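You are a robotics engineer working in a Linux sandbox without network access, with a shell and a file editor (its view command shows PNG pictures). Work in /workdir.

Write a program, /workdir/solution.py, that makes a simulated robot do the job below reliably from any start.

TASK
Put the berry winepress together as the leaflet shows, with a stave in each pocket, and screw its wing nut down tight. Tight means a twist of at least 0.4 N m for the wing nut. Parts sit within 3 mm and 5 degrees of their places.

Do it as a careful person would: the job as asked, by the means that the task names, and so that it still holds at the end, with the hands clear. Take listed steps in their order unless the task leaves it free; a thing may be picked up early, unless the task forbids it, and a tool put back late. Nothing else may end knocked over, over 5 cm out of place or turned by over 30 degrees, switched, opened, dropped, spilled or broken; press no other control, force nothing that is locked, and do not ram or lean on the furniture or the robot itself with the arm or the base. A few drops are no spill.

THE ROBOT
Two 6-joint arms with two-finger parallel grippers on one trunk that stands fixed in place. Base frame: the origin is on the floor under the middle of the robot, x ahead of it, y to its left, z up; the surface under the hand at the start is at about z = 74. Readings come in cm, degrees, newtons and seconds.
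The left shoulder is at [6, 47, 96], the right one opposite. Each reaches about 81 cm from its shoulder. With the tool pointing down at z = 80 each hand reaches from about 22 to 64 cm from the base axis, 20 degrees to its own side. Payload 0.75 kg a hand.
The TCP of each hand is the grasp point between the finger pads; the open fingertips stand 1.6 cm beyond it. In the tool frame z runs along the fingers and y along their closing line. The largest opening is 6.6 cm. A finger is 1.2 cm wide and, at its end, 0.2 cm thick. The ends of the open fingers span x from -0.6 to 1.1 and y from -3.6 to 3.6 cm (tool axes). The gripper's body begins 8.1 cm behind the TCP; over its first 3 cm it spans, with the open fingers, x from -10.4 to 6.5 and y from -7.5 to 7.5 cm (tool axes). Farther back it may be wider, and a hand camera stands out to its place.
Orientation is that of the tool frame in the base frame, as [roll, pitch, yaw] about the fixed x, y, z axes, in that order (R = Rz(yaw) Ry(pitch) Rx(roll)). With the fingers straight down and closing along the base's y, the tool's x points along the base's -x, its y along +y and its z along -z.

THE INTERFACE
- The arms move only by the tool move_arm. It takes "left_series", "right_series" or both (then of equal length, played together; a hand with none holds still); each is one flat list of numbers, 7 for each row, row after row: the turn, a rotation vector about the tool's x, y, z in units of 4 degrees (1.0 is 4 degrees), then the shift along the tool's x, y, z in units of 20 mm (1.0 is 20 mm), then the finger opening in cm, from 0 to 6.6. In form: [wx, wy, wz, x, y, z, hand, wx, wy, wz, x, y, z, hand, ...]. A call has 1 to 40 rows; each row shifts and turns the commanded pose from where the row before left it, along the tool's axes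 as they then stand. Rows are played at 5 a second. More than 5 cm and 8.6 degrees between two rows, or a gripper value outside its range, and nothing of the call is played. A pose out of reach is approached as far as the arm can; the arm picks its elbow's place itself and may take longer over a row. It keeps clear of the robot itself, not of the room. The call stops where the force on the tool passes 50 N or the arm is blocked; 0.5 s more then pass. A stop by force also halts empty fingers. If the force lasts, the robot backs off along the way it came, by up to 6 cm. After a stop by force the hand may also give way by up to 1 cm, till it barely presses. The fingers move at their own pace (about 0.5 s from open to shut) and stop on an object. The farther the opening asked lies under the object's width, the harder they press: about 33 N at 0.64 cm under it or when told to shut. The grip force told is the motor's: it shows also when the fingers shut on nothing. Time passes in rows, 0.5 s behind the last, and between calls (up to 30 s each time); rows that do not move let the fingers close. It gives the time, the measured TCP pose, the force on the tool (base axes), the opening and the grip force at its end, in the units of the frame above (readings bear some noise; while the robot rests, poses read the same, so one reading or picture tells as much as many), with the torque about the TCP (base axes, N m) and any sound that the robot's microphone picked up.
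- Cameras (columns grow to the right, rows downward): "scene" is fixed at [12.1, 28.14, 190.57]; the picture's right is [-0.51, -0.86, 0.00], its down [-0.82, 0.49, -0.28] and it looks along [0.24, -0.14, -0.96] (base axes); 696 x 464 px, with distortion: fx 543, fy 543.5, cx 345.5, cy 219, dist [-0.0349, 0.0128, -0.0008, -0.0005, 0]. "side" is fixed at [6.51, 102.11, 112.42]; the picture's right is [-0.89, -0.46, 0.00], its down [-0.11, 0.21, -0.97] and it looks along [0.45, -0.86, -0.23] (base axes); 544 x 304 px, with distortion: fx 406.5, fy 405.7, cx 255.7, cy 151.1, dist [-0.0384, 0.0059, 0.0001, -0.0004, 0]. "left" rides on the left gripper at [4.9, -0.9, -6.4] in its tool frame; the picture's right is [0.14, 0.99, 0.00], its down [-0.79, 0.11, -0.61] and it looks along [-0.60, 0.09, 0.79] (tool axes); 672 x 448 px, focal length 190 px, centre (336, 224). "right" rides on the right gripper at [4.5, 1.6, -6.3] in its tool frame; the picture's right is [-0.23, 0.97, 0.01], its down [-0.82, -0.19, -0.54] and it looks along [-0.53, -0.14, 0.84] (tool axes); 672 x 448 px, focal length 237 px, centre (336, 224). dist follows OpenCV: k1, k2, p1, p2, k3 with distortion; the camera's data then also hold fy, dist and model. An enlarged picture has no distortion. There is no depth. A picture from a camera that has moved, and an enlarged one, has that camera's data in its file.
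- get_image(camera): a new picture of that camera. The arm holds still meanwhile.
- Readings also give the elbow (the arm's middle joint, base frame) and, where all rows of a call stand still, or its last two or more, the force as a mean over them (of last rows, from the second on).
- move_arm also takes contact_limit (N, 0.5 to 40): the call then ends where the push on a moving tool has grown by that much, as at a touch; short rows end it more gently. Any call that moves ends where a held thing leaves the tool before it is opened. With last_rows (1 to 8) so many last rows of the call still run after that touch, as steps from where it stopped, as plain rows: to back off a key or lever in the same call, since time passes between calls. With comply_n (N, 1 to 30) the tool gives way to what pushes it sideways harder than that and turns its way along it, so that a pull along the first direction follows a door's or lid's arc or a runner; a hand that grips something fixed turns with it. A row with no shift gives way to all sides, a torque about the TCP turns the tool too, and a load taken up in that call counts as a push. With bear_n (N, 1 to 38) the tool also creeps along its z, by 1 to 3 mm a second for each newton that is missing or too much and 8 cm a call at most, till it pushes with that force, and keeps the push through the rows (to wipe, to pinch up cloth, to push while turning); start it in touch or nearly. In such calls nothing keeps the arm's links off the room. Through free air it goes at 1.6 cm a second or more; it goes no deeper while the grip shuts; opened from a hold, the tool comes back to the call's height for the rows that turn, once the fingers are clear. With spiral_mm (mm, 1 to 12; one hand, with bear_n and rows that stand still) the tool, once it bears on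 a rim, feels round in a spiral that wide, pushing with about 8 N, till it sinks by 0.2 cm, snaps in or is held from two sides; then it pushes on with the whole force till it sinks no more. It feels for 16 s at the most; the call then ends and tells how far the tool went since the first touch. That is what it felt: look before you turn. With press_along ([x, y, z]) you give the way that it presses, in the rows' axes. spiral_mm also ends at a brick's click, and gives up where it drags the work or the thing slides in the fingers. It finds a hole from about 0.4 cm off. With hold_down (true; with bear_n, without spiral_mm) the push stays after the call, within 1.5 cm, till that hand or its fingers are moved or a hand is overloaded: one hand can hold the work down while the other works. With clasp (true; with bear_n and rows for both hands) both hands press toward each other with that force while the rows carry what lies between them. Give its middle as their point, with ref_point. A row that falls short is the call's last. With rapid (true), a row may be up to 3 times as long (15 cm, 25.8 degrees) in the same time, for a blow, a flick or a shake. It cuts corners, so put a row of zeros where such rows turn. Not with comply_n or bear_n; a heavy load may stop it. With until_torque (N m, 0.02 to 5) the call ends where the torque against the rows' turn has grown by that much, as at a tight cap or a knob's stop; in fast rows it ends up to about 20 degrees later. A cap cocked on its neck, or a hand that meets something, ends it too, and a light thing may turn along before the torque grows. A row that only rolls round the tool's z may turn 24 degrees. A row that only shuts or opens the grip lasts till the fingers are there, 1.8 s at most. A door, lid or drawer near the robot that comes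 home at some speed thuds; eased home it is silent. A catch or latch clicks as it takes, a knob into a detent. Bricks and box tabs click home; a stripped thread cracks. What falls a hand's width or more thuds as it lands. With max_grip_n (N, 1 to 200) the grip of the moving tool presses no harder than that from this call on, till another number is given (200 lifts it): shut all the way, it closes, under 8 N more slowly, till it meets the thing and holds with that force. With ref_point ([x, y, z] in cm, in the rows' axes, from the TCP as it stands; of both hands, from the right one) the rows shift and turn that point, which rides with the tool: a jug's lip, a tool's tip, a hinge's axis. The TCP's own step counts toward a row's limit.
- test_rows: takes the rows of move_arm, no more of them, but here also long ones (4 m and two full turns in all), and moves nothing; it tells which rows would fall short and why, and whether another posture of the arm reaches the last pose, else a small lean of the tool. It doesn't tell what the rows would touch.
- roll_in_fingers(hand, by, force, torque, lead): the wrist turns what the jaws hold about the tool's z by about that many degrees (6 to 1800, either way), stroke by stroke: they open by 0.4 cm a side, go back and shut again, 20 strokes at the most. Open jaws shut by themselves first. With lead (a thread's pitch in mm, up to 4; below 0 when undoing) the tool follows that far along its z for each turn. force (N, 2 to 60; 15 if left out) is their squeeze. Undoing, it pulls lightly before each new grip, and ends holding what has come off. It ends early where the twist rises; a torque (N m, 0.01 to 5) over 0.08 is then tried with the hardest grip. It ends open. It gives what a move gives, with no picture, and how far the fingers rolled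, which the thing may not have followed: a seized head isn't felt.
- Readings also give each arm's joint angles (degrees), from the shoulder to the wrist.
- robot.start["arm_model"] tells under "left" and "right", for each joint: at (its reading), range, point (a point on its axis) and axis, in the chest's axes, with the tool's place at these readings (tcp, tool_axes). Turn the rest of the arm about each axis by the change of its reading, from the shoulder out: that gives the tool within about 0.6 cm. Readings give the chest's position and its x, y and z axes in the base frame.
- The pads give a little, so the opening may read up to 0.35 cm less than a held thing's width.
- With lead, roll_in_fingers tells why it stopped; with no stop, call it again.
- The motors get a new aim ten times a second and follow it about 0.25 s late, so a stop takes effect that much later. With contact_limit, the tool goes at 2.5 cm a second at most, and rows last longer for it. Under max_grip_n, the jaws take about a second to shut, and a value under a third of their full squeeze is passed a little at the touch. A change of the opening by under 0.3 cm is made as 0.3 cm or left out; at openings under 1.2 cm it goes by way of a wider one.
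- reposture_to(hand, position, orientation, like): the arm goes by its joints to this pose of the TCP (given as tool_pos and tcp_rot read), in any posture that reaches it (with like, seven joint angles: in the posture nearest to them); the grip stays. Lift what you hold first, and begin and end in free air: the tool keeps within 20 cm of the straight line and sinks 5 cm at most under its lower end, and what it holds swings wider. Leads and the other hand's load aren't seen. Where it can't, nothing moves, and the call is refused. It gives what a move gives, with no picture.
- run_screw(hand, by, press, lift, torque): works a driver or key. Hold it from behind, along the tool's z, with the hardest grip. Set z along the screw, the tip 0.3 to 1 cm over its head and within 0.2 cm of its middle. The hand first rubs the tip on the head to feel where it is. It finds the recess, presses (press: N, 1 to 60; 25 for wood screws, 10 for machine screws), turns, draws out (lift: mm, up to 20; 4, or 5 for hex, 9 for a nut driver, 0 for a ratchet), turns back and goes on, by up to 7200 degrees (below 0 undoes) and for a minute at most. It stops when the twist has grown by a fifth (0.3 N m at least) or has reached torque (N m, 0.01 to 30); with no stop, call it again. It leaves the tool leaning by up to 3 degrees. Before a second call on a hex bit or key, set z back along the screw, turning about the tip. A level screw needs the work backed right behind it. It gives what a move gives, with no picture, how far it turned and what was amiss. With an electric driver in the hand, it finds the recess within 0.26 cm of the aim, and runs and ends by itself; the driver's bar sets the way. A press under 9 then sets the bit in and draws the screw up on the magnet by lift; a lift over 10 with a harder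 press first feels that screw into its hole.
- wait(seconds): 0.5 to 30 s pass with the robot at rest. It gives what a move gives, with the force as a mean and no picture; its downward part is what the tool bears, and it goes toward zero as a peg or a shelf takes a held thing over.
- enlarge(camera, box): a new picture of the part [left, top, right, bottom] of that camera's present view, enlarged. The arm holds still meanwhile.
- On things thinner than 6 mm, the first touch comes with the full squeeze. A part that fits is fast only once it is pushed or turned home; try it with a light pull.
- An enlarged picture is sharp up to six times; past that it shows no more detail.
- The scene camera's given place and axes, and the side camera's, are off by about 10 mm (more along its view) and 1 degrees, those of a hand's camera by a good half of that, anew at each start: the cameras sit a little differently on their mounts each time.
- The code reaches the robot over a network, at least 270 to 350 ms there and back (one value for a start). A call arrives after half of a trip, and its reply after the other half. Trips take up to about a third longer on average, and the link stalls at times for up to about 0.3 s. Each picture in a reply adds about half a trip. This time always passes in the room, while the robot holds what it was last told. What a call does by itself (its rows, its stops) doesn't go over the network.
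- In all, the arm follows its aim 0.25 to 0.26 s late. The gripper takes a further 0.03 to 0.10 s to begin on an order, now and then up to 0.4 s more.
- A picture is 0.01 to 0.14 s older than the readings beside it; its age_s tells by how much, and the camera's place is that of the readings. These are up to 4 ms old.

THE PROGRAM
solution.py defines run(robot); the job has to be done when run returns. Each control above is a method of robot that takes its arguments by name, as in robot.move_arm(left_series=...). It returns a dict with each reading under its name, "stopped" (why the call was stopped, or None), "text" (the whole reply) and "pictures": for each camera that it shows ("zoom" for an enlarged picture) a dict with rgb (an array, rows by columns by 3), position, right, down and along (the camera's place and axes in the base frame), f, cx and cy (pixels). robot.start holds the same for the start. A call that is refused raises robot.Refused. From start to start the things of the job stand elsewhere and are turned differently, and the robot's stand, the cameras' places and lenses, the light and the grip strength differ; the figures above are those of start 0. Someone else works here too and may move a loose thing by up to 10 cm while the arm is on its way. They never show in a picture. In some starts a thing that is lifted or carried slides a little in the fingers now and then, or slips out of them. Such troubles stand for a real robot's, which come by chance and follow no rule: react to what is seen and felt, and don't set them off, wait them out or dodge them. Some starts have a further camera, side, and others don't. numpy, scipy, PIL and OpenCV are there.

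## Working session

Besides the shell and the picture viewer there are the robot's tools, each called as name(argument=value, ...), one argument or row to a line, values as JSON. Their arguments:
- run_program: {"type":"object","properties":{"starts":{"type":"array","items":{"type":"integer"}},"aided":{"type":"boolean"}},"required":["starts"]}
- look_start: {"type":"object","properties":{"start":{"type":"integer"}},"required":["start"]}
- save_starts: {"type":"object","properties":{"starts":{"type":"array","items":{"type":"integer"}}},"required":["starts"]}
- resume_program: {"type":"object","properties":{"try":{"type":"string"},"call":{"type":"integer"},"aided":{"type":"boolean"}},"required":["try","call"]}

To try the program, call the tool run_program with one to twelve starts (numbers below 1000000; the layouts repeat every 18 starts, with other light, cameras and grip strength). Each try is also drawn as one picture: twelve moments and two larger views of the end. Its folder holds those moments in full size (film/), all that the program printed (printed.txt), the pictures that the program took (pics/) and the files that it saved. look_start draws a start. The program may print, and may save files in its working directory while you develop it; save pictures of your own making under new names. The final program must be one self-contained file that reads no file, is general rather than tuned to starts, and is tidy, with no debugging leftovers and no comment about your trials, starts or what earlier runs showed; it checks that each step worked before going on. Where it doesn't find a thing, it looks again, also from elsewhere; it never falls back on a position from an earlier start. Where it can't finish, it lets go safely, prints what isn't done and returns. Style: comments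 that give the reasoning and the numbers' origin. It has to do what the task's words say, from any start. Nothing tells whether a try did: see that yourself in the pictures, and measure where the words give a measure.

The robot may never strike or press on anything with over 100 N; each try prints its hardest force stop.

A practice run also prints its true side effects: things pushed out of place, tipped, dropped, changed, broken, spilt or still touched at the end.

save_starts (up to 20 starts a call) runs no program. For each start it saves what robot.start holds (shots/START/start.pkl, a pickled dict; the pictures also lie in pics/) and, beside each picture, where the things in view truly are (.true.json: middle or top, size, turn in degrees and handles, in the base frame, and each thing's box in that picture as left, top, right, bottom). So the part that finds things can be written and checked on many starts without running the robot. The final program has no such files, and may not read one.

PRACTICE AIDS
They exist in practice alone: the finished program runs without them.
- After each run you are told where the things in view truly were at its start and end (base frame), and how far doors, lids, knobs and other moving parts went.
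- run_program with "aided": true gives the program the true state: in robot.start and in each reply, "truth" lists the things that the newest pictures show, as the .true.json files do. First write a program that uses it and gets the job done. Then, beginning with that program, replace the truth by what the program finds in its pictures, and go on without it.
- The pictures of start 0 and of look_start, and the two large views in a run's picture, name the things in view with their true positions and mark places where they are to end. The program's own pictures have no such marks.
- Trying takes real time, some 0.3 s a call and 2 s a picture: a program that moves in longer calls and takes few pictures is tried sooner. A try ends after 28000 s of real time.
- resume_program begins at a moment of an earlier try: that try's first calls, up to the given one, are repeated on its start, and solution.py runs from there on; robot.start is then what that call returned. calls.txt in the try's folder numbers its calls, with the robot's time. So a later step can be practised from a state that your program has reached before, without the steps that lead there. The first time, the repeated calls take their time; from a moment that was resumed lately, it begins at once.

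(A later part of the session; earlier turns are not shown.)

View /tmp/a.png

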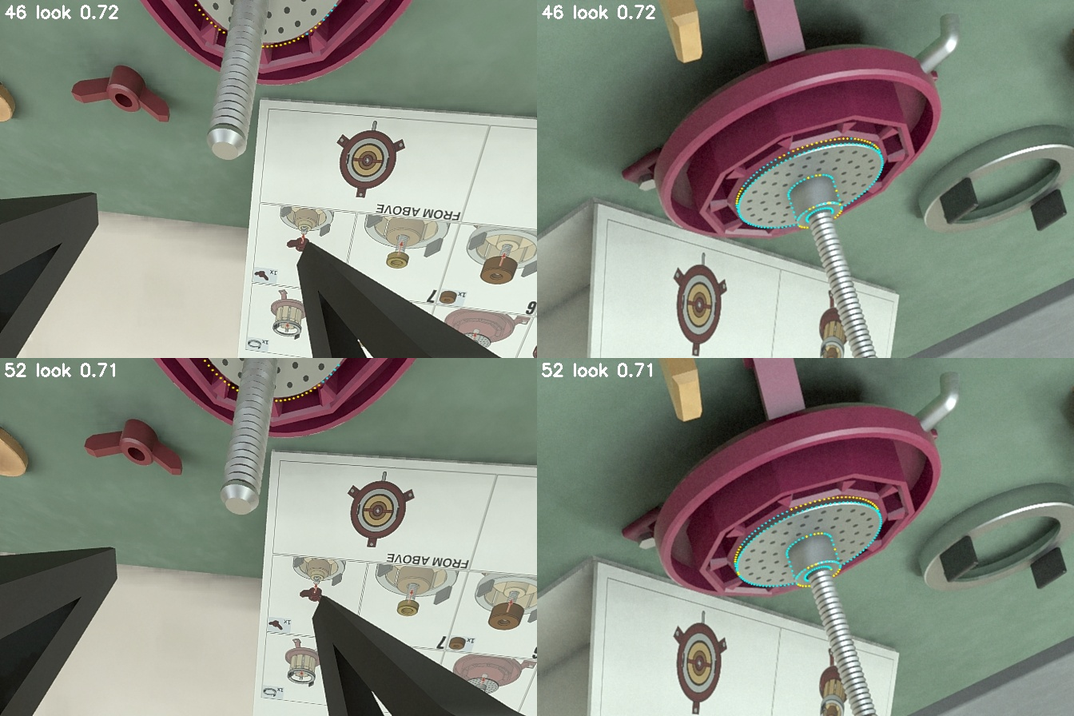

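```bash
cd /workdir && wc -l src/*.py dev/*.py && cat src/10_geometry.py src/20_solids.py src/30_parts.py
```

```text
   105 src/10_geometry.py
   140 src/20_solids.py
   125 src/30_parts.py
   166 src/40_vision.py
    83 src/45_search.py
    60 src/50_kinematics.py
   209 src/55_arm.py
    52 src/60_world.py
   218 src/65_bench.py
   126 src/70_plans.py
   157 src/80_skills.py
   135 src/85_nut.py
    92 src/90_run.py
    73 dev/dv.py
    13 dev/ed.py
     3 dev/full.py
    55 dev/harness.py
    69 dev/k0.py
    41 dev/m_base.py
    16 dev/m_base2.py
    40 dev/m_cal.py
    18 dev/m_col.py
    43 dev/m_err.py
    27 dev/m_fric.py
    11 dev/m_k.py
    46 dev/m_parts.py
    56 dev/m_parts2.py
    14 dev/m_stave.py
    14 dev/t_cal.py
    11 dev/t_fits.py
     8 dev/t_leaf.py
     9 dev/t_plan.py
    21 dev/t_search.py
  2256 total
from collections import namedtuple
from copy import copy
from itertools import product

import cv2
import numpy as np
from scipy.optimize import least_squares, linear_sum_assignment
from scipy.spatial import ConvexHull
from scipy.spatial.transform import Rotation

# --------------------------------------------------------------------------
# Geometry.  Lengths are in cm, angles in radians, poses are 4 x 4 matrices.
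# Most helpers take stacks of their arguments as well.
# --------------------------------------------------------------------------

DEG = np.pi / 180
UP = np.array([0.0, 0.0, 1.0])


def rot_about(axis, angle):
    i, j = (axis + 1) % 3, (axis + 2) % 3
    R = np.zeros(np.shape(angle) + (3, 3))
    R[..., axis, axis] = 1
    R[..., i, i] = R[..., j, j] = np.cos(angle)
    R[..., j, i], R[..., i, j] = np.sin(angle), -np.sin(angle)
    return R


def rot_x(angle):
    return rot_about(0, angle)


def rot_y(angle):
    return rot_about(1, angle)


def rot_z(angle):
    return rot_about(2, angle)


def rot_of(vector):
    return cv2.Rodrigues(np.array(vector, float))[0]


def turn_of(R):
    return Rotation.from_matrix(R[..., :3, :3]).as_rotvec()


def norm(v):
    return np.linalg.norm(v, axis=-1)


def unit(v):
    return v / np.maximum(norm(v), 1e-12)[..., None]


def wrap(a, period=2 * np.pi):
    return (a + period / 2) % period - period / 2


def bearing(v):
    return np.arctan2(v[..., 1], v[..., 0])


def pose(R=np.eye(3), p=(0, 0, 0)):
    T = np.zeros(np.broadcast_shapes(np.shape(R)[:-2], np.shape(p)[:-1]) + (4, 4))
    T[..., :3, :3], T[..., :3, 3], T[..., 3, 3] = R, p, 1
    return T


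def inv(T):
    return np.linalg.inv(T)


def apply(T, points):
    """Points moved by a pose; a stack of poses gives a stack of point sets."""
    return np.asarray(points) @ np.swapaxes(T[..., :3, :3], -1, -2) + (T[:3, 3] if T.ndim == 2 else T[..., None, :3, 3])


def shifted(T, by):
    return pose(T[..., :3, :3], T[..., :3, 3] + by)


def twist(x):
    """The pose for a shift x[:3] and a rotation vector x[3:6]."""
    return pose(rot_of(x[3:6]), x[:3])


def untwist(T):
    return np.concatenate([T[..., :3, 3], turn_of(T)], -1)


def between(A, B, step):
    """Poses on the straight way from A to B, step cm or 4 * step degrees apart at most."""
    x = untwist(inv(A) @ B)
    n = int(max(norm(x[:3]), norm(x[3:]) / (4 * DEG)) / step) + 1
    return np.array([A @ twist(x * k / n) for k in range(n + 1)])


def yaw_of(T):
    return np.arctan2(T[1, 0] - T[0, 1], T[0, 0] + T[1, 1])


def lean_of(T):
    return np.arccos(np.clip(T[..., 2, 2], -1, 1))
# --------------------------------------------------------------------------
# Solids: enough of a ray caster to tell which edges of a part a camera sees,
# and which colours lie on their two sides.
# --------------------------------------------------------------------------

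EDGE_STEP = 0.25    # cm between the points that stand for an edge


class Block:
    """A convex solid, given by its corners."""

    def __init__(self, corners, colour):
        self.corners, self.colour = np.array(corners, float), colour
        hull = ConvexHull(self.corners)
        faces = []
        for plane in hull.equations:
            if not any(plane[:3] @ other[:3] > 0.9999 for other in faces):
                faces.append(plane)
        self.planes = np.array(faces)
        on = np.abs(self.corners @ self.planes[:, :3].T + self.planes[:, 3]) < 1e-3
        shared = np.triu(on.astype(int) @ on.T, 1)      # an edge's ends share two faces
        lines = [line_points(self.corners[i], self.corners[j]) for i, j in np.argwhere(shared >= 2)]
        self.points, self.tangents = (np.vstack(x) for x in zip(*lines))

    def edges(self, eye):
        return self.points, self.tangents

    def cast(self, eye, rays):
        """Distance (in ray lengths), normal and colour where each ray enters."""
        height = self.planes[:, :3] @ eye + self.planes[:, 3]
        slope = rays @ self.planes[:, :3].T
        t = -height / np.where(np.abs(slope) < 1e-12, 1e-12, slope)
        entries = np.where(slope < 0, t, -np.inf)
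        enter = entries.max(1)
        hit = (enter > 0) & (enter < np.where(slope < 0, np.inf, t).min(1))
        return np.where(hit, enter, np.inf), self.planes[entries.argmax(1), :3], np.tile(self.colour, (len(t), 1))


class Turned:
    """A solid of revolution about z.  Its profile is a list of (radius, height,
    colour of the face that follows) that runs outward along the top and down
    the outside."""

    def __init__(self, profile):
        self.rz = np.array([p[:2] for p in profile], float)
        self.colours = np.array([p[2] for p in profile[:-1]], float)
        step = np.diff(self.rz, axis=0)
        self.normals = unit(np.c_[-step[:, 1], step[:, 0]])
        points, tangents = [], []
        for r, z in self.rz[:-1]:
            if r > 0:
                a = np.linspace(0, 2 * np.pi, int(np.clip(2 * np.pi * r / EDGE_STEP, 36, 120)), endpoint=False)
                points.append(np.c_[r * np.cos(a), r * np.sin(a), z + 0 * a])
                tangents.append(np.c_[-np.sin(a), np.cos(a), 0 * a])
        self.points, self.tangents = np.vstack(points), np.vstack(tangents)

    def edges(self, eye):
        """The circles, and the two outlines of each outer wall as seen from the eye."""
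        lines = [(self.points, self.tangents)]
        distance = norm(eye[:2])
        for (r, top), (_, foot), normal in zip(self.rz, self.rz[1:], self.normals):
            if normal[0] > 0.999 and distance > r:
                for side in (-1, 1):
                    x, y, _ = rot_z(bearing(eye) + side * np.arccos(r / distance)) @ [r, 0, 0]
                    lines.append(line_points(np.array([x, y, top]), np.array([x, y, foot])))
        return tuple(np.vstack(x) for x in zip(*lines))

    def cast(self, eye, rays):
        """Distance (in ray lengths), normal and colour where each ray enters."""
        # A face is the cone n_r * r + n_z * z = c; squared, that is a quadratic in t.
        n_r, n_z = self.normals.T
        rest = (self.normals * self.rz[:-1]).sum(1) - n_z * eye[2]
        rise = rays[:, 2:] * n_z
        a = (rays[:, :2] ** 2).sum(1)[:, None] * n_r ** 2 - rise ** 2
        b = (rays[:, :2] @ eye[:2])[:, None] * n_r ** 2 + rest * rise
        square = b * b - a * ((eye[:2] @ eye[:2]) * n_r ** 2 - rest ** 2)
        root = np.sqrt(np.maximum(square, 0))
        t = np.stack([-b - root, -b + root]) / np.where(np.abs(a) < 1e-12, 1e-12, a)
        x, y, z = (eye[k] + t * rays[:, k:k + 1] for k in range(3))
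        dr, dz = np.hypot(x, y) - self.rz[:-1, 0], z - self.rz[:-1, 1]
        along = dr * n_z - dz * n_r
        hit = (t > 0) & (np.abs(dr * n_r + dz * n_z) < 1e-4) & (along >= 0) & (along <= norm(np.diff(self.rz, axis=0)))
        t = np.where(hit, t, np.inf).min(0)
        face, t = t.argmin(1), t.min(1)
        outward = unit(eye[:2] + np.where(np.isfinite(t), t, 0)[:, None] * rays[:, :2])
        return t, np.c_[outward * n_r[face, None], n_z[face]], self.colours[face]


class Body:
    """A rigid thing made of solids."""

    def __init__(self, *solids):
        self.solids = solids
        self.points = np.vstack([s.points for s in solids])
        self.centre, self.radius = ball_around(self.points)
        self.balls = [ball_around(s.points) for s in solids]

    def edges(self, eye):
        return tuple(np.vstack(x) for x in zip(*(s.edges(eye) for s in self.solids)))


def line_points(a, b):
    n = max(int(norm(b - a) / EDGE_STEP + 0.37), 1)
    return a + np.outer((np.arange(n) + 0.5) / n, b - a), np.tile(unit(b - a), (n, 1))


def skin(corners, spacing):
    """Points about spacing cm apart on the faces of a convex solid."""
    points = []
    for a, b, c in corners[ConvexHull(corners).simplices]:
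        n = int(2 * max(norm(b - a), norm(c - a)) / spacing) + 1
        i, j = np.triu_indices(n + 1)
        points.append(a + np.outer(i / n, b - a) + np.outer(1 - j / n, c - a))
    points = np.vstack(points)
    points = points[np.argsort(-norm(points - corners.mean(0)))]        # of near ones, keep the outermost
    return np.vstack([corners, points[np.unique((points / spacing).round(), axis=0, return_index=True)[1]]])


def ball_around(points):
    centre = (points.min(0) + points.max(0)) / 2
    return centre, norm(points - centre).max() + EDGE_STEP


def cast(things, eye, rays):
    """Distance (in ray lengths) and colour of what rays meet among (body, pose)
    pairs.  The room is lit from above, so an upright face has about 60 % of a
    level one's brightness; a ray that meets nothing ends on the table."""
    nearest, colours = np.full(len(rays), np.inf), np.tile(np.array(GREEN, float), (len(rays), 1))
    for body, T in things:
        origin, local = apply(inv(T), eye), rays @ T[:3, :3]
        directions = unit(local)
        for solid, (centre, radius) in zip(body.solids, body.balls):
            to = centre - origin
            near = np.flatnonzero(to @ to - (directions @ to) ** 2 < radius ** 2)
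            if len(near):
                t, normal, colour = solid.cast(origin, local[near])
                first = t < nearest[near]
                nearest[near[first]] = t[first]
                colours[near[first]] = colour[first] * (0.6 + 0.4 * normal[first] @ T[2, :3])[:, None]
    return nearest, colours
# --------------------------------------------------------------------------
# The parts, measured in close-up pictures.  A kit's sizes all differ from
# these by one common factor, which is measured anew on its base.  Each part's
# origin is the middle of its underside.
# --------------------------------------------------------------------------

GREEN, RED, DARK_RED = (82, 102, 80), (135, 45, 52), (63, 18, 23)
PALE, BROWN, BRASS = (205, 157, 94), (133, 85, 54), (135, 99, 42)
GREY, STEEL, BLACK = (145, 140, 128), (185, 180, 175), (50, 49, 46)

POCKET_RADIUS, POCKET_FLOOR, DECK, SPINDLE_TOP = 5.0, 3.43, 5.62, 16.45
STAVE_WIDTH, STAVE_THICKNESS, STAVE_LENGTH = 2.4, 0.9, 8.0
SLOT_PITCH, SLOT_FLOOR, RACK_TOP = 4.0, 0.8, 2.4

LOOSE_PARTS = ("hoop", "pressing plate", "drain disc", "spacer block", "wing nut", "thrust collar")    # large ones first
ROUND_PARTS = ("drain disc", "pressing plate", "spacer block", "thrust collar")


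def box(xs, ys, zs):
    return np.array([(x, y, z) for x in xs for y in ys for z in zs], float)


def polygon(sides, apothem, z, turn=0.0):
    a = turn + (np.arange(sides) + 0.5) * 2 * np.pi / sides
    return np.c_[np.cos(a), np.sin(a), 0 * a] * apothem / np.cos(np.pi / sides) + z * UP


def bored(s, colour, *corners):
    """A turned part: its profile from the top of the bore round to the bore's foot."""
    shaded = tuple(0.6 * c for c in colour)
    colours = [colour] * (len(corners) - 1) + [shaded, shaded]
    return Turned([(s * r, s * z, c) for (r, z), c in zip(corners + corners[:1], colours)])


def base_body(s):
    def block(corners, colour, turn=0.0):
        return Block(s * np.array(corners) @ rot_z(turn).T, colour)

    def turned(*profile):
        return Turned([(s * r, s * z, c) for r, z, c in profile])

    floor, lip, half = 3.86, DECK - 0.23, np.tan(18 * DEG)
    tray = turned((0, floor, DARK_RED), (7.57, floor, DARK_RED), (7.57, 4.6, RED), (7.96, 4.6, RED),
                  (8.09, 4.47, RED), (8.09, 3.45, RED), (0, 3.44, RED))
    spindle = turned((0, SPINDLE_TOP, GREY), (0.45, SPINDLE_TOP, GREY), (0.68, SPINDLE_TOP - 0.31, STEEL),
                     (0.68, 7.58, (180, 90, 100)), (0.68, DECK, RED))       # its smooth foot mirrors the deck
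    deck = block(np.vstack([polygon(10, a, z, 18 * DEG) for a, z in ((4.33, DECK), (4.52, lip), (4.52, floor))]), RED)
    wall = [(r, side * r * half, z) for side in (-1, 1)
            for r, z in ((5.48, floor), (5.48, lip), (5.67, DECK), (6.0, DECK), (6.0, floor))]
    divider = [corner for r, z in ((4.03, floor), (4.03, lip), (4.42, DECK))
               for corner in ((r, 0, z), (5.655, (5.655 - r) * half, z), (5.655, (r - 5.655) * half, z))]
    solids = [tray, spindle, deck]
    for turn in np.arange(10) * 36 * DEG:
        solids += [block(wall, RED, turn + 18 * DEG), block(divider, RED, turn)]
    for turn in np.arange(3) * 120 * DEG:
        leg = np.vstack([box((8.3, 9.1), (-0.89, 0.89), [0.41]), box((5.77, 6.57), (-0.89, 0.89), [3.44])])
        bolt = np.vstack([polygon(6, 0.53, z) for z in (0.41, 0.91)]) + [9.79, 0, 0]
        solids += [block(box((8.4, 10.58), (-1.29, 1.29), (0, 0.41)), RED, turn), block(leg, RED, turn),
                   block(bolt, GREY, turn)]
    return Body(*solids)


def stave_body(s):
    w, t = STAVE_WIDTH / 2, STAVE_THICKNESS / 2
    ends = box((0.15 - w, w - 0.15), (0.15 - t, t - 0.15), (0, STAVE_LENGTH))
    return Body(Block(s * np.vstack([ends, box((-w, w), (-t, t), (0.25, STAVE_LENGTH - 0.25))]), PALE))


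def rack_body(s):
    return Body(Block(s * box((-10.4, 10.4), (-3, 3), (0, RACK_TOP)), BROWN))


def slot_poses(s):
    return pose(p=s * np.array([(k * SLOT_PITCH, 0, SLOT_FLOOR) for k in range(-2, 3)]))


def loaded_rack_body(s, slots):
    stave = stave_body(s).solids[0]
    return Body(*rack_body(s).solids, *(Block(apply(T, stave.corners), stave.colour) for T in slots))


def leaflet_body(s, share=1.0):
    """The folded card, or a lower share of it.  Its origin is the middle of its front edge."""
    profile = share * np.array([(0, 0), (15.5, 24.5), (21, 0)])
    return Body(Block([(s * x, s * y, s * z) for x, z in profile for y in (-21, 21)], (290, 280, 265)))


def hoop_body(s):
    """A cap for the staves' tops, with its two lugs on the y axis."""
    side = (90, 108, 87)    # bright metal that mirrors the table
    ring = ((4.63, 1.6, GREY), (6.05, 1.6, GREY), (6.15, 1.5, side), (6.15, 0, side), (5.7, 0, side),
            (5.7, 1.3, side), (4.63, 1.3, side), (4.63, 1.6, side))
    lugs = [Block(s * box((-1.35, 1.35), (5.55 * e, 6.05 * e), (1.6, 3.6)), BLACK) for e in (-1, 1)]
    return Body(Turned([(s * r, s * z, c) for r, z, c in ring]), *lugs)


def nut_body(s):
    """The wing nut, with its wings on the x axis."""
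    wing = ((1.3, 0.53), (1.3, 2.22), (3.4, 3.42), (4.2, 3.21), (4.2, 2.41), (3.77, 1.82))
    wings = [Block([(s * e * x, s * y, s * z) for x, z in wing for y in (-0.4, 0.4)], RED) for e in (-1, 1)]
    return Body(bored(s, RED, (0.75, 2.42), (1.29, 2.42), (1.5, 2.21), (1.5, 0), (0.75, 0)), *wings)


def kit_bodies(s):
    return {
        "base": base_body(s), "rack": rack_body(s), "stave": stave_body(s), "hoop": hoop_body(s),
        "wing nut": nut_body(s), "leaflet": leaflet_body(s),
        "drain disc": Body(bored(s, GREY, (0.76, 1.8), (1.3, 1.8), (1.3, 0.27), (4.19, 0.27), (4.19, 0), (0.76, 0))),
        "pressing plate": Body(bored(s, PALE, (0.76, 3.6), (1.8, 3.6), (1.8, 1.4), (4.2, 1.4), (4.3, 1.3),
                                     (4.3, 0.15), (4.15, 0), (0.76, 0))),
        "spacer block": Body(bored(s, BROWN, (0.76, 2.4), (0.96, 2.6), (2.45, 2.6), (2.6, 2.45), (2.6, 0.15),
                                   (2.45, 0), (0.96, 0), (0.76, 0.2))),
        "thrust collar": Body(bored(s, BRASS, (0.76, 1.03), (0.93, 1.2), (1.5, 1.2), (1.6, 1.1), (1.6, 0.1),
                                    (1.5, 0), (0.93, 0), (0.76, 0.17))),
    }


def rests(name, body):
    """The ways in which a thing may lie on a table at the origin, turned in steps that a search can tell apart."""
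    if name != "stave":
        step, period = {"rack": (15, 360), "wing nut": (22.5, 180), "hoop": (30, 180)}.get(name, (360, 360))
        return pose(rot_z(np.arange(0, period, step) * DEG))
    faces = [rot_x(-90 * DEG), rot_x(-90 * DEG) @ rot_z(90 * DEG), np.eye(3)]
    poses = [pose(R, -(R @ body.centre) * [1, 1, 0] - (body.points @ R[2]).min() * UP) for R in faces]
    return np.array([pose(rot_z(yaw * DEG)) @ T for T in poses for yaw in range(0, 180, 15)])
```

```bash
cd /workdir && cat src/40_vision.py src/45_search.py
```

```text
# --------------------------------------------------------------------------
# Vision: a body's pose is fitted so that its edges meet those of a picture.
# --------------------------------------------------------------------------

# Brightness, red against green, and yellow against blue.  The hues count more
# than brightness because shadows change only the latter.
OPPONENT = np.array([[0.2, 0.2, 0.2], [1.0, -1.0, 0.0], [0.4, 0.4, -0.8]])


def tones(rgb):
    """Colours in percent on a log scale, where a step is the same in any light."""
    return (120 * np.log(np.asarray(rgb, np.float32) + 35) @ OPPONENT.T).astype(np.float32)


class View:
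    """A picture without distortion, the pose of the camera that took it and, for
    a hand camera, the arm's joint angles."""

    def __init__(self, picture, T, q=None):
        self.rgb, self.T, self.q = picture["rgb"], T, q
        self.f, self.middle = picture["f"], np.array([picture["cx"], picture["cy"]]) - 0.5
        self.size = np.array(self.rgb.shape[1::-1])
        self.colour = tones(self.rgb)
        self.blurs = {}

    def blurred(self, sigma):
        if sigma not in self.blurs:
            self.blurs[sigma] = cv2.GaussianBlur(self.colour, (0, 0), sigma)
        return self.blurs[sigma]

    def project(self, points):
        x = (points - self.T[:3, 3]) @ self.T[:3, :3]
        return x[..., :2] / np.maximum(x[..., 2:], 1e-3) * self.f + self.middle

    def rays(self, pixels):
        x = (pixels - self.middle) / self.f
        return np.concatenate([x, np.ones_like(x[..., :1])], -1) @ self.T[:3, :3].T

    def shows(self, pixels, border=3):
        return ((pixels > border) & (pixels < self.size - 1 - border)).all(-1)

    def sample(self, image, pixels):
        pixels = pixels.astype(np.float32)
        return cv2.remap(image, pixels[..., 0], pixels[..., 1], cv2.INTER_LINEAR, borderMode=cv2.BORDER_REPLICATE)


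class Outline:
    """The edge points of a body that a view should show: place on the body,
    pixel, normal in the picture, and the step in colour along that normal."""

    def __init__(self, view, body, T, others, most=700):
        eye = view.T[:3, 3]
        things = [(body, T)] + list(others)
        local, tangents = body.edges(apply(inv(T), eye))
        points = apply(T, local)
        keep = np.flatnonzero(view.shows(view.project(points)))
        keep = thinned(keep, 4 * most)
        rays = points[keep] - eye
        keep = keep[cast(things, eye, rays)[0] > 1 - 0.03 / norm(rays)]
        pixels = view.project(points[keep])
        along = unit(view.project(points[keep] + 0.01 * tangents[keep] @ T[:3, :3].T) - pixels)
        normals = along[:, ::-1] * [1, -1]
        sides = cast(things, eye, view.rays(np.vstack([pixels + 1.5 * normals, pixels - 1.5 * normals])))[1]
        steps = tones(sides[:len(keep)]) - tones(sides[len(keep):])
        clear = thinned(np.flatnonzero(norm(steps) > 13), most)     # fainter steps drown in the grain
        self.local, self.pixels, self.normals = local[keep[clear]], pixels[clear], normals[clear]
        self.steps = steps[clear]

    def __len__(self):
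        return len(self.pixels)

    def response(self, change):
        """How well changes in colour (points by candidates by 3) match the expected
        steps, from 0 to 1.  Half of the expected step counts nearly in full,
        since the exposure is not known."""
        along = (change * unit(self.steps)[:, None]).sum(-1)
        likeness = np.clip(along / (norm(change) + 1e-6), 0, 1)
        return np.tanh(np.maximum(along, 0) / (0.4 * norm(self.steps)[:, None] + 2)) * likeness ** 2, along

    def offsets(self, view, reach):
        """Distance in pixels along each normal to the best edge within reach, and its worth."""
        pace = max(1.0, reach / 8)
        sigma = 0.8 * pace
        k = np.arange(-np.ceil(reach / pace) - 2, np.ceil(reach / pace) + 3) * pace
        profile = view.sample(view.blurred(sigma), self.pixels[:, None] + k[:, None] * self.normals[:, None])
        worth, slope = self.response(1.6 * (profile[:, 2:] - profile[:, :-2]))
        before, here, after, k = slope[:, :-2], slope[:, 1:-1], slope[:, 2:], k[2:-2]
        worth = np.where((here >= before) & (here > after), worth[:, 1:-1], 0)
        best = np.arange(len(self)), (worth * np.exp(-0.5 * (k / reach) ** 2)).argmax(1)
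        bend = np.minimum(before[best] - 2 * here[best] + after[best], -1e-6)
        return k[best[1]] + pace * np.clip(0.5 * (before[best] - after[best]) / bend, -0.5, 0.5), worth[best]


def thinned(index, most):
    return index if len(index) <= most else index[np.linspace(0, len(index) - 1, most).astype(int)]


class Fit:
    """A fitted pose T.  score is the share of the expected edges that were found,
    count their number, spread the standard deviation of shift and turn in the
    body's axes."""

    def __init__(self, T, score=0.0, count=0, covariance=np.eye(6)):
        self.T, self.score, self.count, self.covariance = T, score, count, covariance
        self.spread = np.sqrt(np.diag(covariance))


def refine(views, body, T, slack, others=(), reaches=(12, 8, 5, 3, 2, 2), prior=None):
    """Gauss-Newton fit of a body's pose, from wide to narrow edge search.  slack
    gives how far the pose may lie from the prior (T if there is none): six
    standard deviations in the body's axes, or a matrix whose columns are the
    motions of one standard deviation each."""
    slack = np.diag(slack) if np.ndim(slack) == 1 else slack
    stiffness = np.linalg.inv(slack @ slack.T + 1e-12 * np.eye(6))
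    prior = T if prior is None else prior
    for reach in reaches:
        rows, gaps, worths = [], [], []
        for view in views:
            outline = Outline(view, body, T, others, 700 if reach < 4 else 350)
            if len(outline) == 0:
                continue
            gap, worth = outline.offsets(view, reach)
            eye = view.T[:3, 3]
            depth = (apply(T, outline.local) - eye) @ view.T[:3, 2]
            skew = (outline.normals * (outline.pixels - view.middle)).sum(1)
            pull = np.c_[outline.normals * view.f, -skew] / depth[:, None] @ view.T[:3, :3].T @ T[:3, :3]
            rows.append(np.c_[pull, np.cross(outline.local, pull)])
            gaps.append(gap)
            worths.append(worth)
        if sum(map(len, gaps)) < 12:
            return Fit(T)
        J, gap, worth = np.vstack(rows), np.concatenate(gaps), np.concatenate(worths)
        off, x = untwist(inv(prior) @ T), np.zeros(6)
        for width in (0.6, 0.4, 0.3, 0.25):
            # Neighbouring points err alike, so a point counts as if it erred by the whole reach.
            w = worth / (1 + ((gap - J @ x) / (width * reach)) ** 2) ** 2 / reach ** 2
            H = J.T @ (J * w[:, None]) + stiffness
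            x = np.linalg.solve(H, J.T @ (w * gap) - stiffness @ off)
        T = T @ twist(x)
    found = (np.abs(gap - J @ x) < 1.5) & (worth > 0.3)
    return Fit(T, found.mean(), len(found), np.linalg.inv(H))


def sweep(view, body, T, span, others=(), steps=14):
    """The best of a grid of shifts of up to span cm across the line of sight,
    as (worth, shifted pose)."""
    outline = Outline(view, body, T, others, 200)
    if len(outline) < 12:
        return 0.0, T
    sight = apply(T, outline.local.mean(0)) - view.T[:3, 3]
    across = np.linalg.svd(sight[None])[2][1:]
    grid = np.mgrid[-steps:steps + 1, -steps:steps + 1].reshape(2, -1).T / steps
    grid = grid[norm(grid) <= 1.05]
    shifts = span * grid @ across
    pixels = view.project(apply(T, outline.local)[:, None] + shifts)
    pace = max(round(0.6 * span / steps * view.f / (sight @ view.T[:3, 2])), 1)
    image, side = view.blurred(0.8 * pace), pace * outline.normals[:, None]
    worth = outline.response(1.6 * (view.sample(image, pixels + side) - view.sample(image, pixels - side)))[0]
    worth = (worth * view.shows(pixels)).mean(0) * (1 - 0.1 * norm(grid) ** 2)
    return worth.max(), shifted(T, shifts[worth.argmax()])


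def about(F, slack):
    """The slack of a body that may move by slack in the frame F (given in the body's frame)."""
    R, p = F[:3, :3], F[:3, 3]
    return np.block([[R, np.cross(p, R.T).T], [np.zeros((3, 3)), R]]) * slack
# --------------------------------------------------------------------------
# Search: a picture is laid flat on the table and compared with drawings of
# the wanted part.
# --------------------------------------------------------------------------

AREA = np.array([[16.0, -72.0], [92.0, 72.0]])     # from the robot's stand to beyond the arms' reach


def widened(mask, cells):
    return cv2.dilate(mask.astype(np.uint8), np.ones((2 * cells + 1, 2 * cells + 1))) > 0


class Chart:
    """A view resampled on the table's plane, white-balanced on the table's green."""

    STEP = 0.3      # cm; about a pixel of the scene camera

    def __init__(self, view, table, known=()):
        self.eye = view.T[:3, 3]
        x, y = np.meshgrid(*(np.arange(a, b, self.STEP) for a, b in AREA.T), indexing="ij")
        self.places = np.stack([x, y, table + 0 * x], -1)
        pixels = view.project(self.places)
        rgb, shown = view.sample(view.rgb, pixels).astype(np.float32), view.shows(pixels, 0)
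        greenness = (rgb[shown] @ [-0.6, 1, -0.4]) / (rgb[shown].sum(1) + 60)
        rgb *= GREEN / np.median(rgb[shown][greenness >= np.quantile(greenness, 0.6)], axis=0)
        rgb[~shown] = GREEN
        self.rgb, self.looks = rgb, self.features(rgb)
        self.bare = shown & (self.looks[..., 0] < 0.25)
        # Known things are painted over with table, so that they neither look like a part nor spoil its likeness.
        covered = np.isfinite(cast(known, self.eye, self.places.reshape(-1, 3) - self.eye)[0]).reshape(x.shape)
        self.looks[widened(covered, 2)] = 0

    @staticmethod
    def features(rgb):
        """Whether a colour is other than the table's (0 to 0.5), and how its hue differs.
        Shadows darken the table, so of brightness only a rise counts.  Shadows
        and grain stay under 0.1, and the dullest parts reach 0.2."""
        looks = np.log((rgb + 10) / (np.array(GREEN) + 10)) @ OPPONENT.T
        looks[..., 0] = 0.5 * np.clip(looks[..., 0], 0, 0.3)
        looks = np.tanh(1.5 * looks)
        looks[..., 0] = np.clip(4 * (norm(looks) - 0.1), 0, 0.5)
        return cv2.GaussianBlur(looks.astype(np.float32), (0, 0), 0.8)

    def candidates(self, body, rests, count):
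        """The likeliest poses of a body that lies in one of the given poses, shifted over the table."""
        n = int((body.radius + 3) / self.STEP)
        offsets = np.pad(np.mgrid[-n:n + 1, -n:n + 1].reshape(2, -1).T * self.STEP, ((0, 0), (0, 1)))
        padded = np.pad(self.looks, ((n, n), (n, n), (0, 0)), mode="edge")
        misfit = np.zeros((len(rests),) + self.looks.shape[:2])
        size = int((self.eye[2] - self.places[0, 0, 2]) / 3 / self.STEP)    # within 20 degrees, one drawing serves
        for i, j, k in product(range(0, misfit.shape[1], size), range(0, misfit.shape[2], size), range(len(rests))):
            middle = self.places[i:i + size, j:j + size].mean((0, 1))
            distance, colours = cast([(body, shifted(rests[k], middle))], self.eye, middle + offsets - self.eye)
            drawing = self.features(colours.reshape(2 * n + 1, -1, 3))
            # The part and 1 cm of table round it are compared; farther out there may be neighbours.
            mask = widened(np.isfinite(distance).reshape(2 * n + 1, -1), 3).astype(np.uint8)
            patch = padded[i:i + size + 2 * n, j:j + size + 2 * n]
            misfit[k, i:i + size, j:j + size] = (
                cv2.matchTemplate(patch, drawing, cv2.TM_SQDIFF, mask=mask) / (drawing ** 2).sum())
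        best, poses = misfit.min(0), []
        while len(poses) < count and best.min() < 0.95:      # bare table misfits by 1
            at = np.unravel_index(best.argmin(), best.shape)
            poses.append(shifted(rests[misfit[:, at[0], at[1]].argmin()], self.places[at]))
            trace("candidate", best.min())
            best[norm(self.places - self.places[at]) < np.clip(body.radius, 2.5, 10)] = 1
        return poses

    def leaflet(self):
        """The leaflet's pose: its front edge is where a long white strip lies behind bare table."""
        white = (self.rgb > 1.35 * np.array(GREEN)).all(-1)
        offsets = np.moveaxis(np.mgrid[-90:91, -90:91], 0, -1) * self.STEP
        yaws, scores = np.arange(-45, 46, 2) * DEG, []
        for yaw in yaws:
            x, y = np.moveaxis(offsets @ rot_z(yaw)[:2, :2], -1, 0)
            card = (np.abs(x - 1.5) < 1.5) & (np.abs(y) < 21)
            ends = (np.abs(x - 1.5) < 1.5) & (np.abs(y) < 25) & ~card
            front = (np.abs(x + 1.5) < 1.5) & (np.abs(y) < 21)
            shares = [cv2.filter2D(where.astype(np.float32), -1, zone / zone.sum(), borderType=cv2.BORDER_CONSTANT)
                      for where, zone in ((white, card), (self.bare, front), (~white, ends))]
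            scores.append(shares[0] * shares[1] * (0.8 + 0.2 * shares[2]))
        k, i, j = np.unravel_index(np.argmax(scores), np.shape(scores))
        trace("leaflet", np.max(scores))
        return pose(rot_z(yaws[k]), self.places[i, j]) if np.max(scores) > 0.35 else None
```

```bash
cd /workdir && cat src/50_kinematics.py src/55_arm.py src/60_world.py
```

```text
# --------------------------------------------------------------------------
# Kinematics.  The lengths and ranges are those of robot.start["arm_model"];
# the angles are counted about z, y, y, z, y, z from an upright arm.
# --------------------------------------------------------------------------

SHOULDERS = {"left": np.array([6.0, 47.0, 96.0]), "right": np.array([6.0, -47.0, 96.0])}
UPPER_ARM, FOREARM, HAND = np.array([6.0, 0.0, 30.0]), 30.0, 20.0
JOINT_AXES = (2, 1, 1, 2, 1, 2)
STRAIGHT = np.arctan2(UPPER_ARM[0], UPPER_ARM[2])       # the elbow's angle in a stretched arm

# The postures that are used.  They leave room for the lead that the soft joints
# need, and keep off the straight elbow and wrist, where a pose no longer tells
# the joints' angles.
LOWEST = np.array([-110, -60, 26, -150, 14, -168]) * DEG
HIGHEST = np.array([110, 69, 160, 150, 118, 168]) * DEG


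def links(q):
    """The pose of the link behind each joint, and last the TCP's, from the shoulder."""
    steps = (0 * UP, 0 * UP, UPPER_ARM, FOREARM * UP, 0 * UP, 0 * UP)
    poses = [np.eye(4)]
    for joint, (axis, step) in enumerate(zip(JOINT_AXES, steps)):
        poses.append(poses[-1] @ pose(rot_about(axis, q[..., joint]), step))
    return poses[1:] + [poses[-1] @ pose(p=HAND * UP)]


def forward(q):
    return links(q)[-1]


def inverse(T):
    """The joint angles for a TCP pose given from the shoulder, with the elbow up.
    Out of reach, the elbow comes out straight."""
    wrist = T[..., :3, 3] - HAND * T[..., :3, 2]
    upper = norm(UPPER_ARM)
    bend = np.arccos(np.clip((norm(wrist) ** 2 - upper ** 2 - FOREARM ** 2) / (2 * upper * FOREARM), -1, 1))
    waist = bearing(wrist)
    pitch = np.arctan2(norm(wrist[..., :2]), wrist[..., 2])
    pitch = pitch - np.arctan2(FOREARM * np.sin(bend), upper + FOREARM * np.cos(bend))
    M = rot_y(-pitch - bend) @ rot_z(-waist) @ T[..., :3, :3]
    return np.stack([waist, pitch - STRAIGHT, bend + STRAIGHT, bearing(M[..., 2]), lean_of(M),
                     np.arctan2(M[..., 2, 1], -M[..., 2, 0])], -1)


def leeway(q):
    """How far a posture lies inside the postures that are used; below 0 outside."""
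    return np.minimum(q - LOWEST, HIGHEST - q).min(-1)


def lead(q, side):
    """How far the commanded angles must lie from q for the joints to come to rest
    there.  side, from -1 to 1, tells which way each joint moved last.  Sag and
    friction grow with the lever of the hand's weight about the joint; the
    factors (degrees, and degrees per cm) are fitted to readings in free air."""
    poses = links(q)
    weight = apply(poses[-1], -HAND / 2 * UP)
    lever = np.array([T[:3, axis] @ np.cross(weight - T[:3, 3], UP) for T, axis in zip(poses, JOINT_AXES)])
    sag = lever * [0, 0.028, 0.013, 0.05, 0.02, 0]
    friction = np.abs(lever) * [0, 0.011, 0.008, 0.02, 0, 0] + [0.14, 0.45, 0.15, 0.07, 0.16, 0.12]
    return (sag + side * friction) * DEG
# --------------------------------------------------------------------------
# The robot: its readings, its cameras and its two arms.
# --------------------------------------------------------------------------

WIDE = 6.6          # the largest opening
TIP = 1.6           # the fingertips stand this far beyond the TCP


class Trouble(Exception):
    """A step did not work."""


def camera_pose(picture):
    u, _, v = np.linalg.svd(np.stack([picture["right"], picture["down"], picture["along"]], 1))
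    return pose(u @ v, picture["position"])


class Link:
    """The robot with its newest readings."""

    def __init__(self, robot):
        self.robot, self.reading = robot, robot.start

    def call(self, control, **arguments):
        try:
            self.reading = getattr(self.robot, control)(**arguments)
        except self.robot.Refused as refusal:
            raise Trouble(f"{control} was refused: {refusal}")
        trace("call", control, arguments, self.reading)
        return self.reading

    def picture(self, camera, T, points=None):
        """A picture of the points by the camera at T, or of all that it sees.  It is
        always an enlarged one, as these have no distortion."""
        lens = self.robot.start["pictures"][camera]
        size = np.array(lens["rgb"].shape[1::-1])
        middle, half = size / 2, size / 2
        if points is not None:
            x = apply(inv(T), points)
            pixels = np.clip(x[:, :2] / np.maximum(x[:, 2:], 0.5) * lens["f"] + [lens["cx"], lens["cy"]], 0, size)
            half = half * max((np.ptp(pixels, axis=0) / size).max(), 1 / 6)     # sharp up to six times
            middle = np.clip((pixels.min(0) + pixels.max(0)) / 2, half, size - half)
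        frame = np.r_[middle - half, middle + half].round().astype(int).tolist()
        reply = self.robot.enlarge(camera=camera, box=frame)
        trace("picture", camera, reply)
        return reply["pictures"]["zoom"]


class FixedCamera:
    """The scene camera.  Its given pose is corrected once the base is surveyed."""

    def __init__(self, link, name):
        self.link, self.name = link, name
        self.T = camera_pose(link.robot.start["pictures"][name])

    def view(self, points=None):
        return View(self.link.picture(self.name, self.T, points), self.T)


class Hand:
    """The gripper's shape in the tool frame.  The fingers taper evenly from the
    body, whose spans are given, to their tips; all else is drawn generously."""

    def __init__(self, camera):
        def section(side, z):
            back = TIP - z
            return box((-0.6 - 0.28 * back, 0.9 + 0.24 * back), (0, side * (0.2 + 0.43 * back)), [z])

        stations = ((TIP, 0.0, 0.2), (0.0, -3.0, 0.4), (-3.0, -8.1, 0.8))
        self.fingers, points, sides = {}, [], []
        for side in (-1, 1):
            self.fingers[side] = Body(Block(np.vstack([section(side, TIP), section(side, -8.1)]), BLACK))
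            for front, back, spacing in stations:
                points.append(skin(np.vstack([section(side, front), section(side, back)]), spacing))
                sides += [side] * len(points[-1])
        lens = camera + box(*[(-1.3, 1.3)] * 3)
        bulk = [box((-3.6, 3.6), (-7.8, 7.8), (-11, -7.8)), box((-4, 4), (-4.5, 4.5), (-24, -11)),
                box((-12.3, -4), (-3, 3), (-15, -8)), np.vstack([lens, lens + [-1, 0, -4]])]
        self.body = Body(*(Block(corners, BLACK) for corners in bulk))
        self.shut = np.vstack(points + [skin(corners, 1.0) for corners in bulk])
        self.spread = np.outer(np.r_[sides, np.zeros(len(self.shut) - len(sides))], [0, 0.5, 0])

    def points(self, opening):
        return self.shut + opening * self.spread

    def bodies(self, T, opening):
        return [(self.body, T)] + [(f, T @ pose(p=(0, side * opening / 2, 0))) for side, f in self.fingers.items()]


class Arm:
    """An arm with its hand camera.  Poses are true ones, joint angles are as read;
    errors holds what lies between them: six offsets of the joints, then a twist
    of the camera on its mount and one of the shoulder."""

    def __init__(self, link, name):
        self.link, self.name, self.shoulder = link, name, SHOULDERS[name]
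        self.mount = inv(self.read_pose()) @ camera_pose(link.robot.start["pictures"][name])
        self.hand = Hand(self.mount[:3, 3])
        self.errors = np.zeros(18)
        self.opening, self.load, self.grasp = WIDE, None, None
        self.hold = None        # the load's pose in the tool frame
        self.forget_command()

    def reading(self, what):
        return self.link.reading[f"{self.name}_{what}"]

    def read_pose(self):
        roll, pitch, yaw = np.array(self.reading("tcp_rot")) * DEG
        return pose(rot_z(yaw) @ rot_y(pitch) @ rot_x(roll), self.reading("tool_pos"))

    def width(self):
        return self.reading("grip_width")

    def joints(self, read_pose=None):
        return inverse(shifted(self.read_pose() if read_pose is None else read_pose, -self.shoulder))

    def tool(self, q=None):
        q = self.joints() if q is None else q
        return shifted(twist(self.errors[12:]) @ forward(q + self.errors[:6]), self.shoulder)

    def camera(self, q=None):
        return self.tool(q) @ twist(self.errors[6:12]) @ self.mount

    def posture(self, T):
        return inverse(inv(twist(self.errors[12:])) @ shifted(T, -self.shoulder)) - self.errors[:6]

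    def points(self):
        """Points on the hand and its load, in the tool frame."""
        if self.load is None:
            return self.hand.points(self.opening)
        return np.vstack([self.hand.points(self.width()), apply(self.hold, self.load.points())])

    def view(self, points=None):
        picture = self.link.picture(self.name, self.camera(), points)
        q = self.joints(camera_pose(picture) @ inv(self.mount))
        return View(picture, self.camera(q), q)

    def forget_command(self):
        """Rows add to a commanded pose that is never told.  At the start and after a
        stop, the reading is the best guess for it."""
        self.command, self.goal = self.read_pose(), self.joints()
        self.side, self.trim, self.anchored = np.zeros(6), np.zeros((2, 6)), False

    def anchor(self):
        """Makes the commanded pose known again.  For free air only."""
        self.forget_command()
        T = shifted(forward(self.goal + lead(self.goal, 0)), self.shoulder)
        angles = Rotation.from_matrix(T[:3, :3]).as_euler("xyz", degrees=True)
        self.link.call("reposture_to", hand=self.name, position=T[:3, 3].tolist(), orientation=angles.tolist())
        self.command, self.anchored = T, True

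    def rows_to(self, T):
        """Rows from the commanded pose to T.  The robot rounds each to 0.01 cm and
        0.01 degrees; doing so here keeps the remainders from adding up."""
        rows = []
        for step in between(self.command, T, 2.1)[1:]:
            x = untwist(inv(self.command) @ step)
            shift, turn = x[:3].round(2), (x[3:] / DEG).round(2)
            self.command = self.command @ twist(np.r_[shift, turn * DEG])
            rows.append([*turn / 4, *shift / 2, self.opening])
        return rows

    def send(self, rows):
        for first in range(0, len(rows), 40):
            series = np.ravel(rows[first:first + 40]).tolist()
            stopped = self.link.call("move_arm", **{self.name + "_series": series})["stopped"]
            if stopped:
                self.forget_command()
                raise Trouble(stopped)

    def follow(self, postures):
        """Moves through the postures, with the lead that friction and sag ask for."""
        rows, self.goal = [], self.joints()
        for q in postures:
            # A joint counts as turned round once it is to go back by 0.2 degrees, its scatter at rest.
            self.side, self.goal = np.clip(self.side + (q - self.goal) / (0.1 * DEG), -1, 1), q
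            aim = q + lead(q, self.side) + self.trim[0] + self.side * self.trim[1]
            rows += self.rows_to(shifted(forward(aim), self.shoulder))
        self.send(rows + [[0] * 6 + [self.opening]])

    def line(self, T, step=1.0):
        """Moves straight to T, by step cm a row."""
        postures = self.posture(between(self.tool(self.goal), T, step)[1:])
        if leeway(postures).min() < min(leeway(self.goal), 0) - 4 * DEG:
            raise Trouble(f"the {self.name} arm does not reach")
        self.follow(postures)

    def miss(self, T, point=(0, 0, 0)):
        """Where a point of the tool frame is, from where it would be with the tool at T."""
        return apply(self.tool(), point) - apply(T, point)

    def settle(self, T, point=(0, 0, 0), within=0.08):
        """Trims the aim in free air until the point is where T puts it.  A move ends
        with a scatter of about 0.08 cm, so this takes a few."""
        for _ in range(8):
            miss = self.miss(T, point)
            trace("miss", miss)
            if norm(miss * [1, 1, 0.5]) < within:
                break
            if norm(miss) > 1:
                raise Trouble(f"something is in the {self.name} hand's way")
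            self.trim += 0.35 * (self.goal - self.joints()) * [np.ones(6), self.side]
            self.follow([self.goal])

    def fingers(self, opening):
        """Opens or shuts the fingers, and gives the width that they came to."""
        self.opening = float(np.clip(opening, 0, WIDE))
        self.send([[0] * 6 + [self.opening]] * 3)
        return self.width()
# --------------------------------------------------------------------------
# Obstacles.  The hands work from above, so a map of heights is enough.
# --------------------------------------------------------------------------

CELL = 0.1          # cm
MAP_CORNER, MAP_CELLS = np.array([0.0, -80.0]), np.array([1100, 1600])


def cells_of(points):
    return np.clip(((points[..., :2] - MAP_CORNER) / CELL).astype(int), 0, MAP_CELLS - 1)


class Thing:
    """A body at the pose where it was last seen."""

    def __init__(self, name, body, T):
        self.name, self.body, self.T = name, body, T
        self.mapped_at, self.patch = None, None

    def points(self):
        """Points on it, and its origin, so that a ring counts as closed."""
        return np.vstack([self.body.points, np.zeros(3)])

    def heights(self):
        """The window of the map that it covers, and its heights there."""
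        if self.mapped_at is not self.T:
            cells = cells_of(apply(self.T, self.body.points))
            window = tuple(slice(a, b + 1) for a, b in zip(cells.min(0), cells.max(0)))
            places = (np.moveaxis(np.mgrid[window], 0, -1) + 0.5) * CELL + MAP_CORNER
            eye = self.T[:3, 3] + 3000 * UP
            rays = np.pad(places.reshape(-1, 2) - eye[:2], ((0, 0), (0, 1)), constant_values=-3000)
            heights = eye[2] - 3000 * cast([(self.body, self.T)], eye, rays)[0]
            self.mapped_at, self.patch = self.T, (window, heights.reshape(places.shape[:2]))
        return self.patch


class Relief:
    """The heights of the table, the things on it and the robot's stand, widened by a margin."""

    def __init__(self, things, table, margin):
        self.z = np.full(MAP_CELLS, table, np.float32)
        self.z[:round(18.5 / CELL)] = 87        # the stand's front edge and top, measured in pictures
        for thing in things:
            window, heights = thing.heights()
            self.z[window] = np.maximum(self.z[window], heights)
        self.z = cv2.dilate(self.z, np.ones([2 * round(margin / CELL) + 1] * 2))

    def depth(self, T, points):
        """How far points that ride on the poses T must rise to be clear; below 0 if they are."""
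        points = apply(T, points)
        cells = cells_of(points)
        return (self.z[cells[..., 0], cells[..., 1]] - points[..., 2]).max(-1)
```

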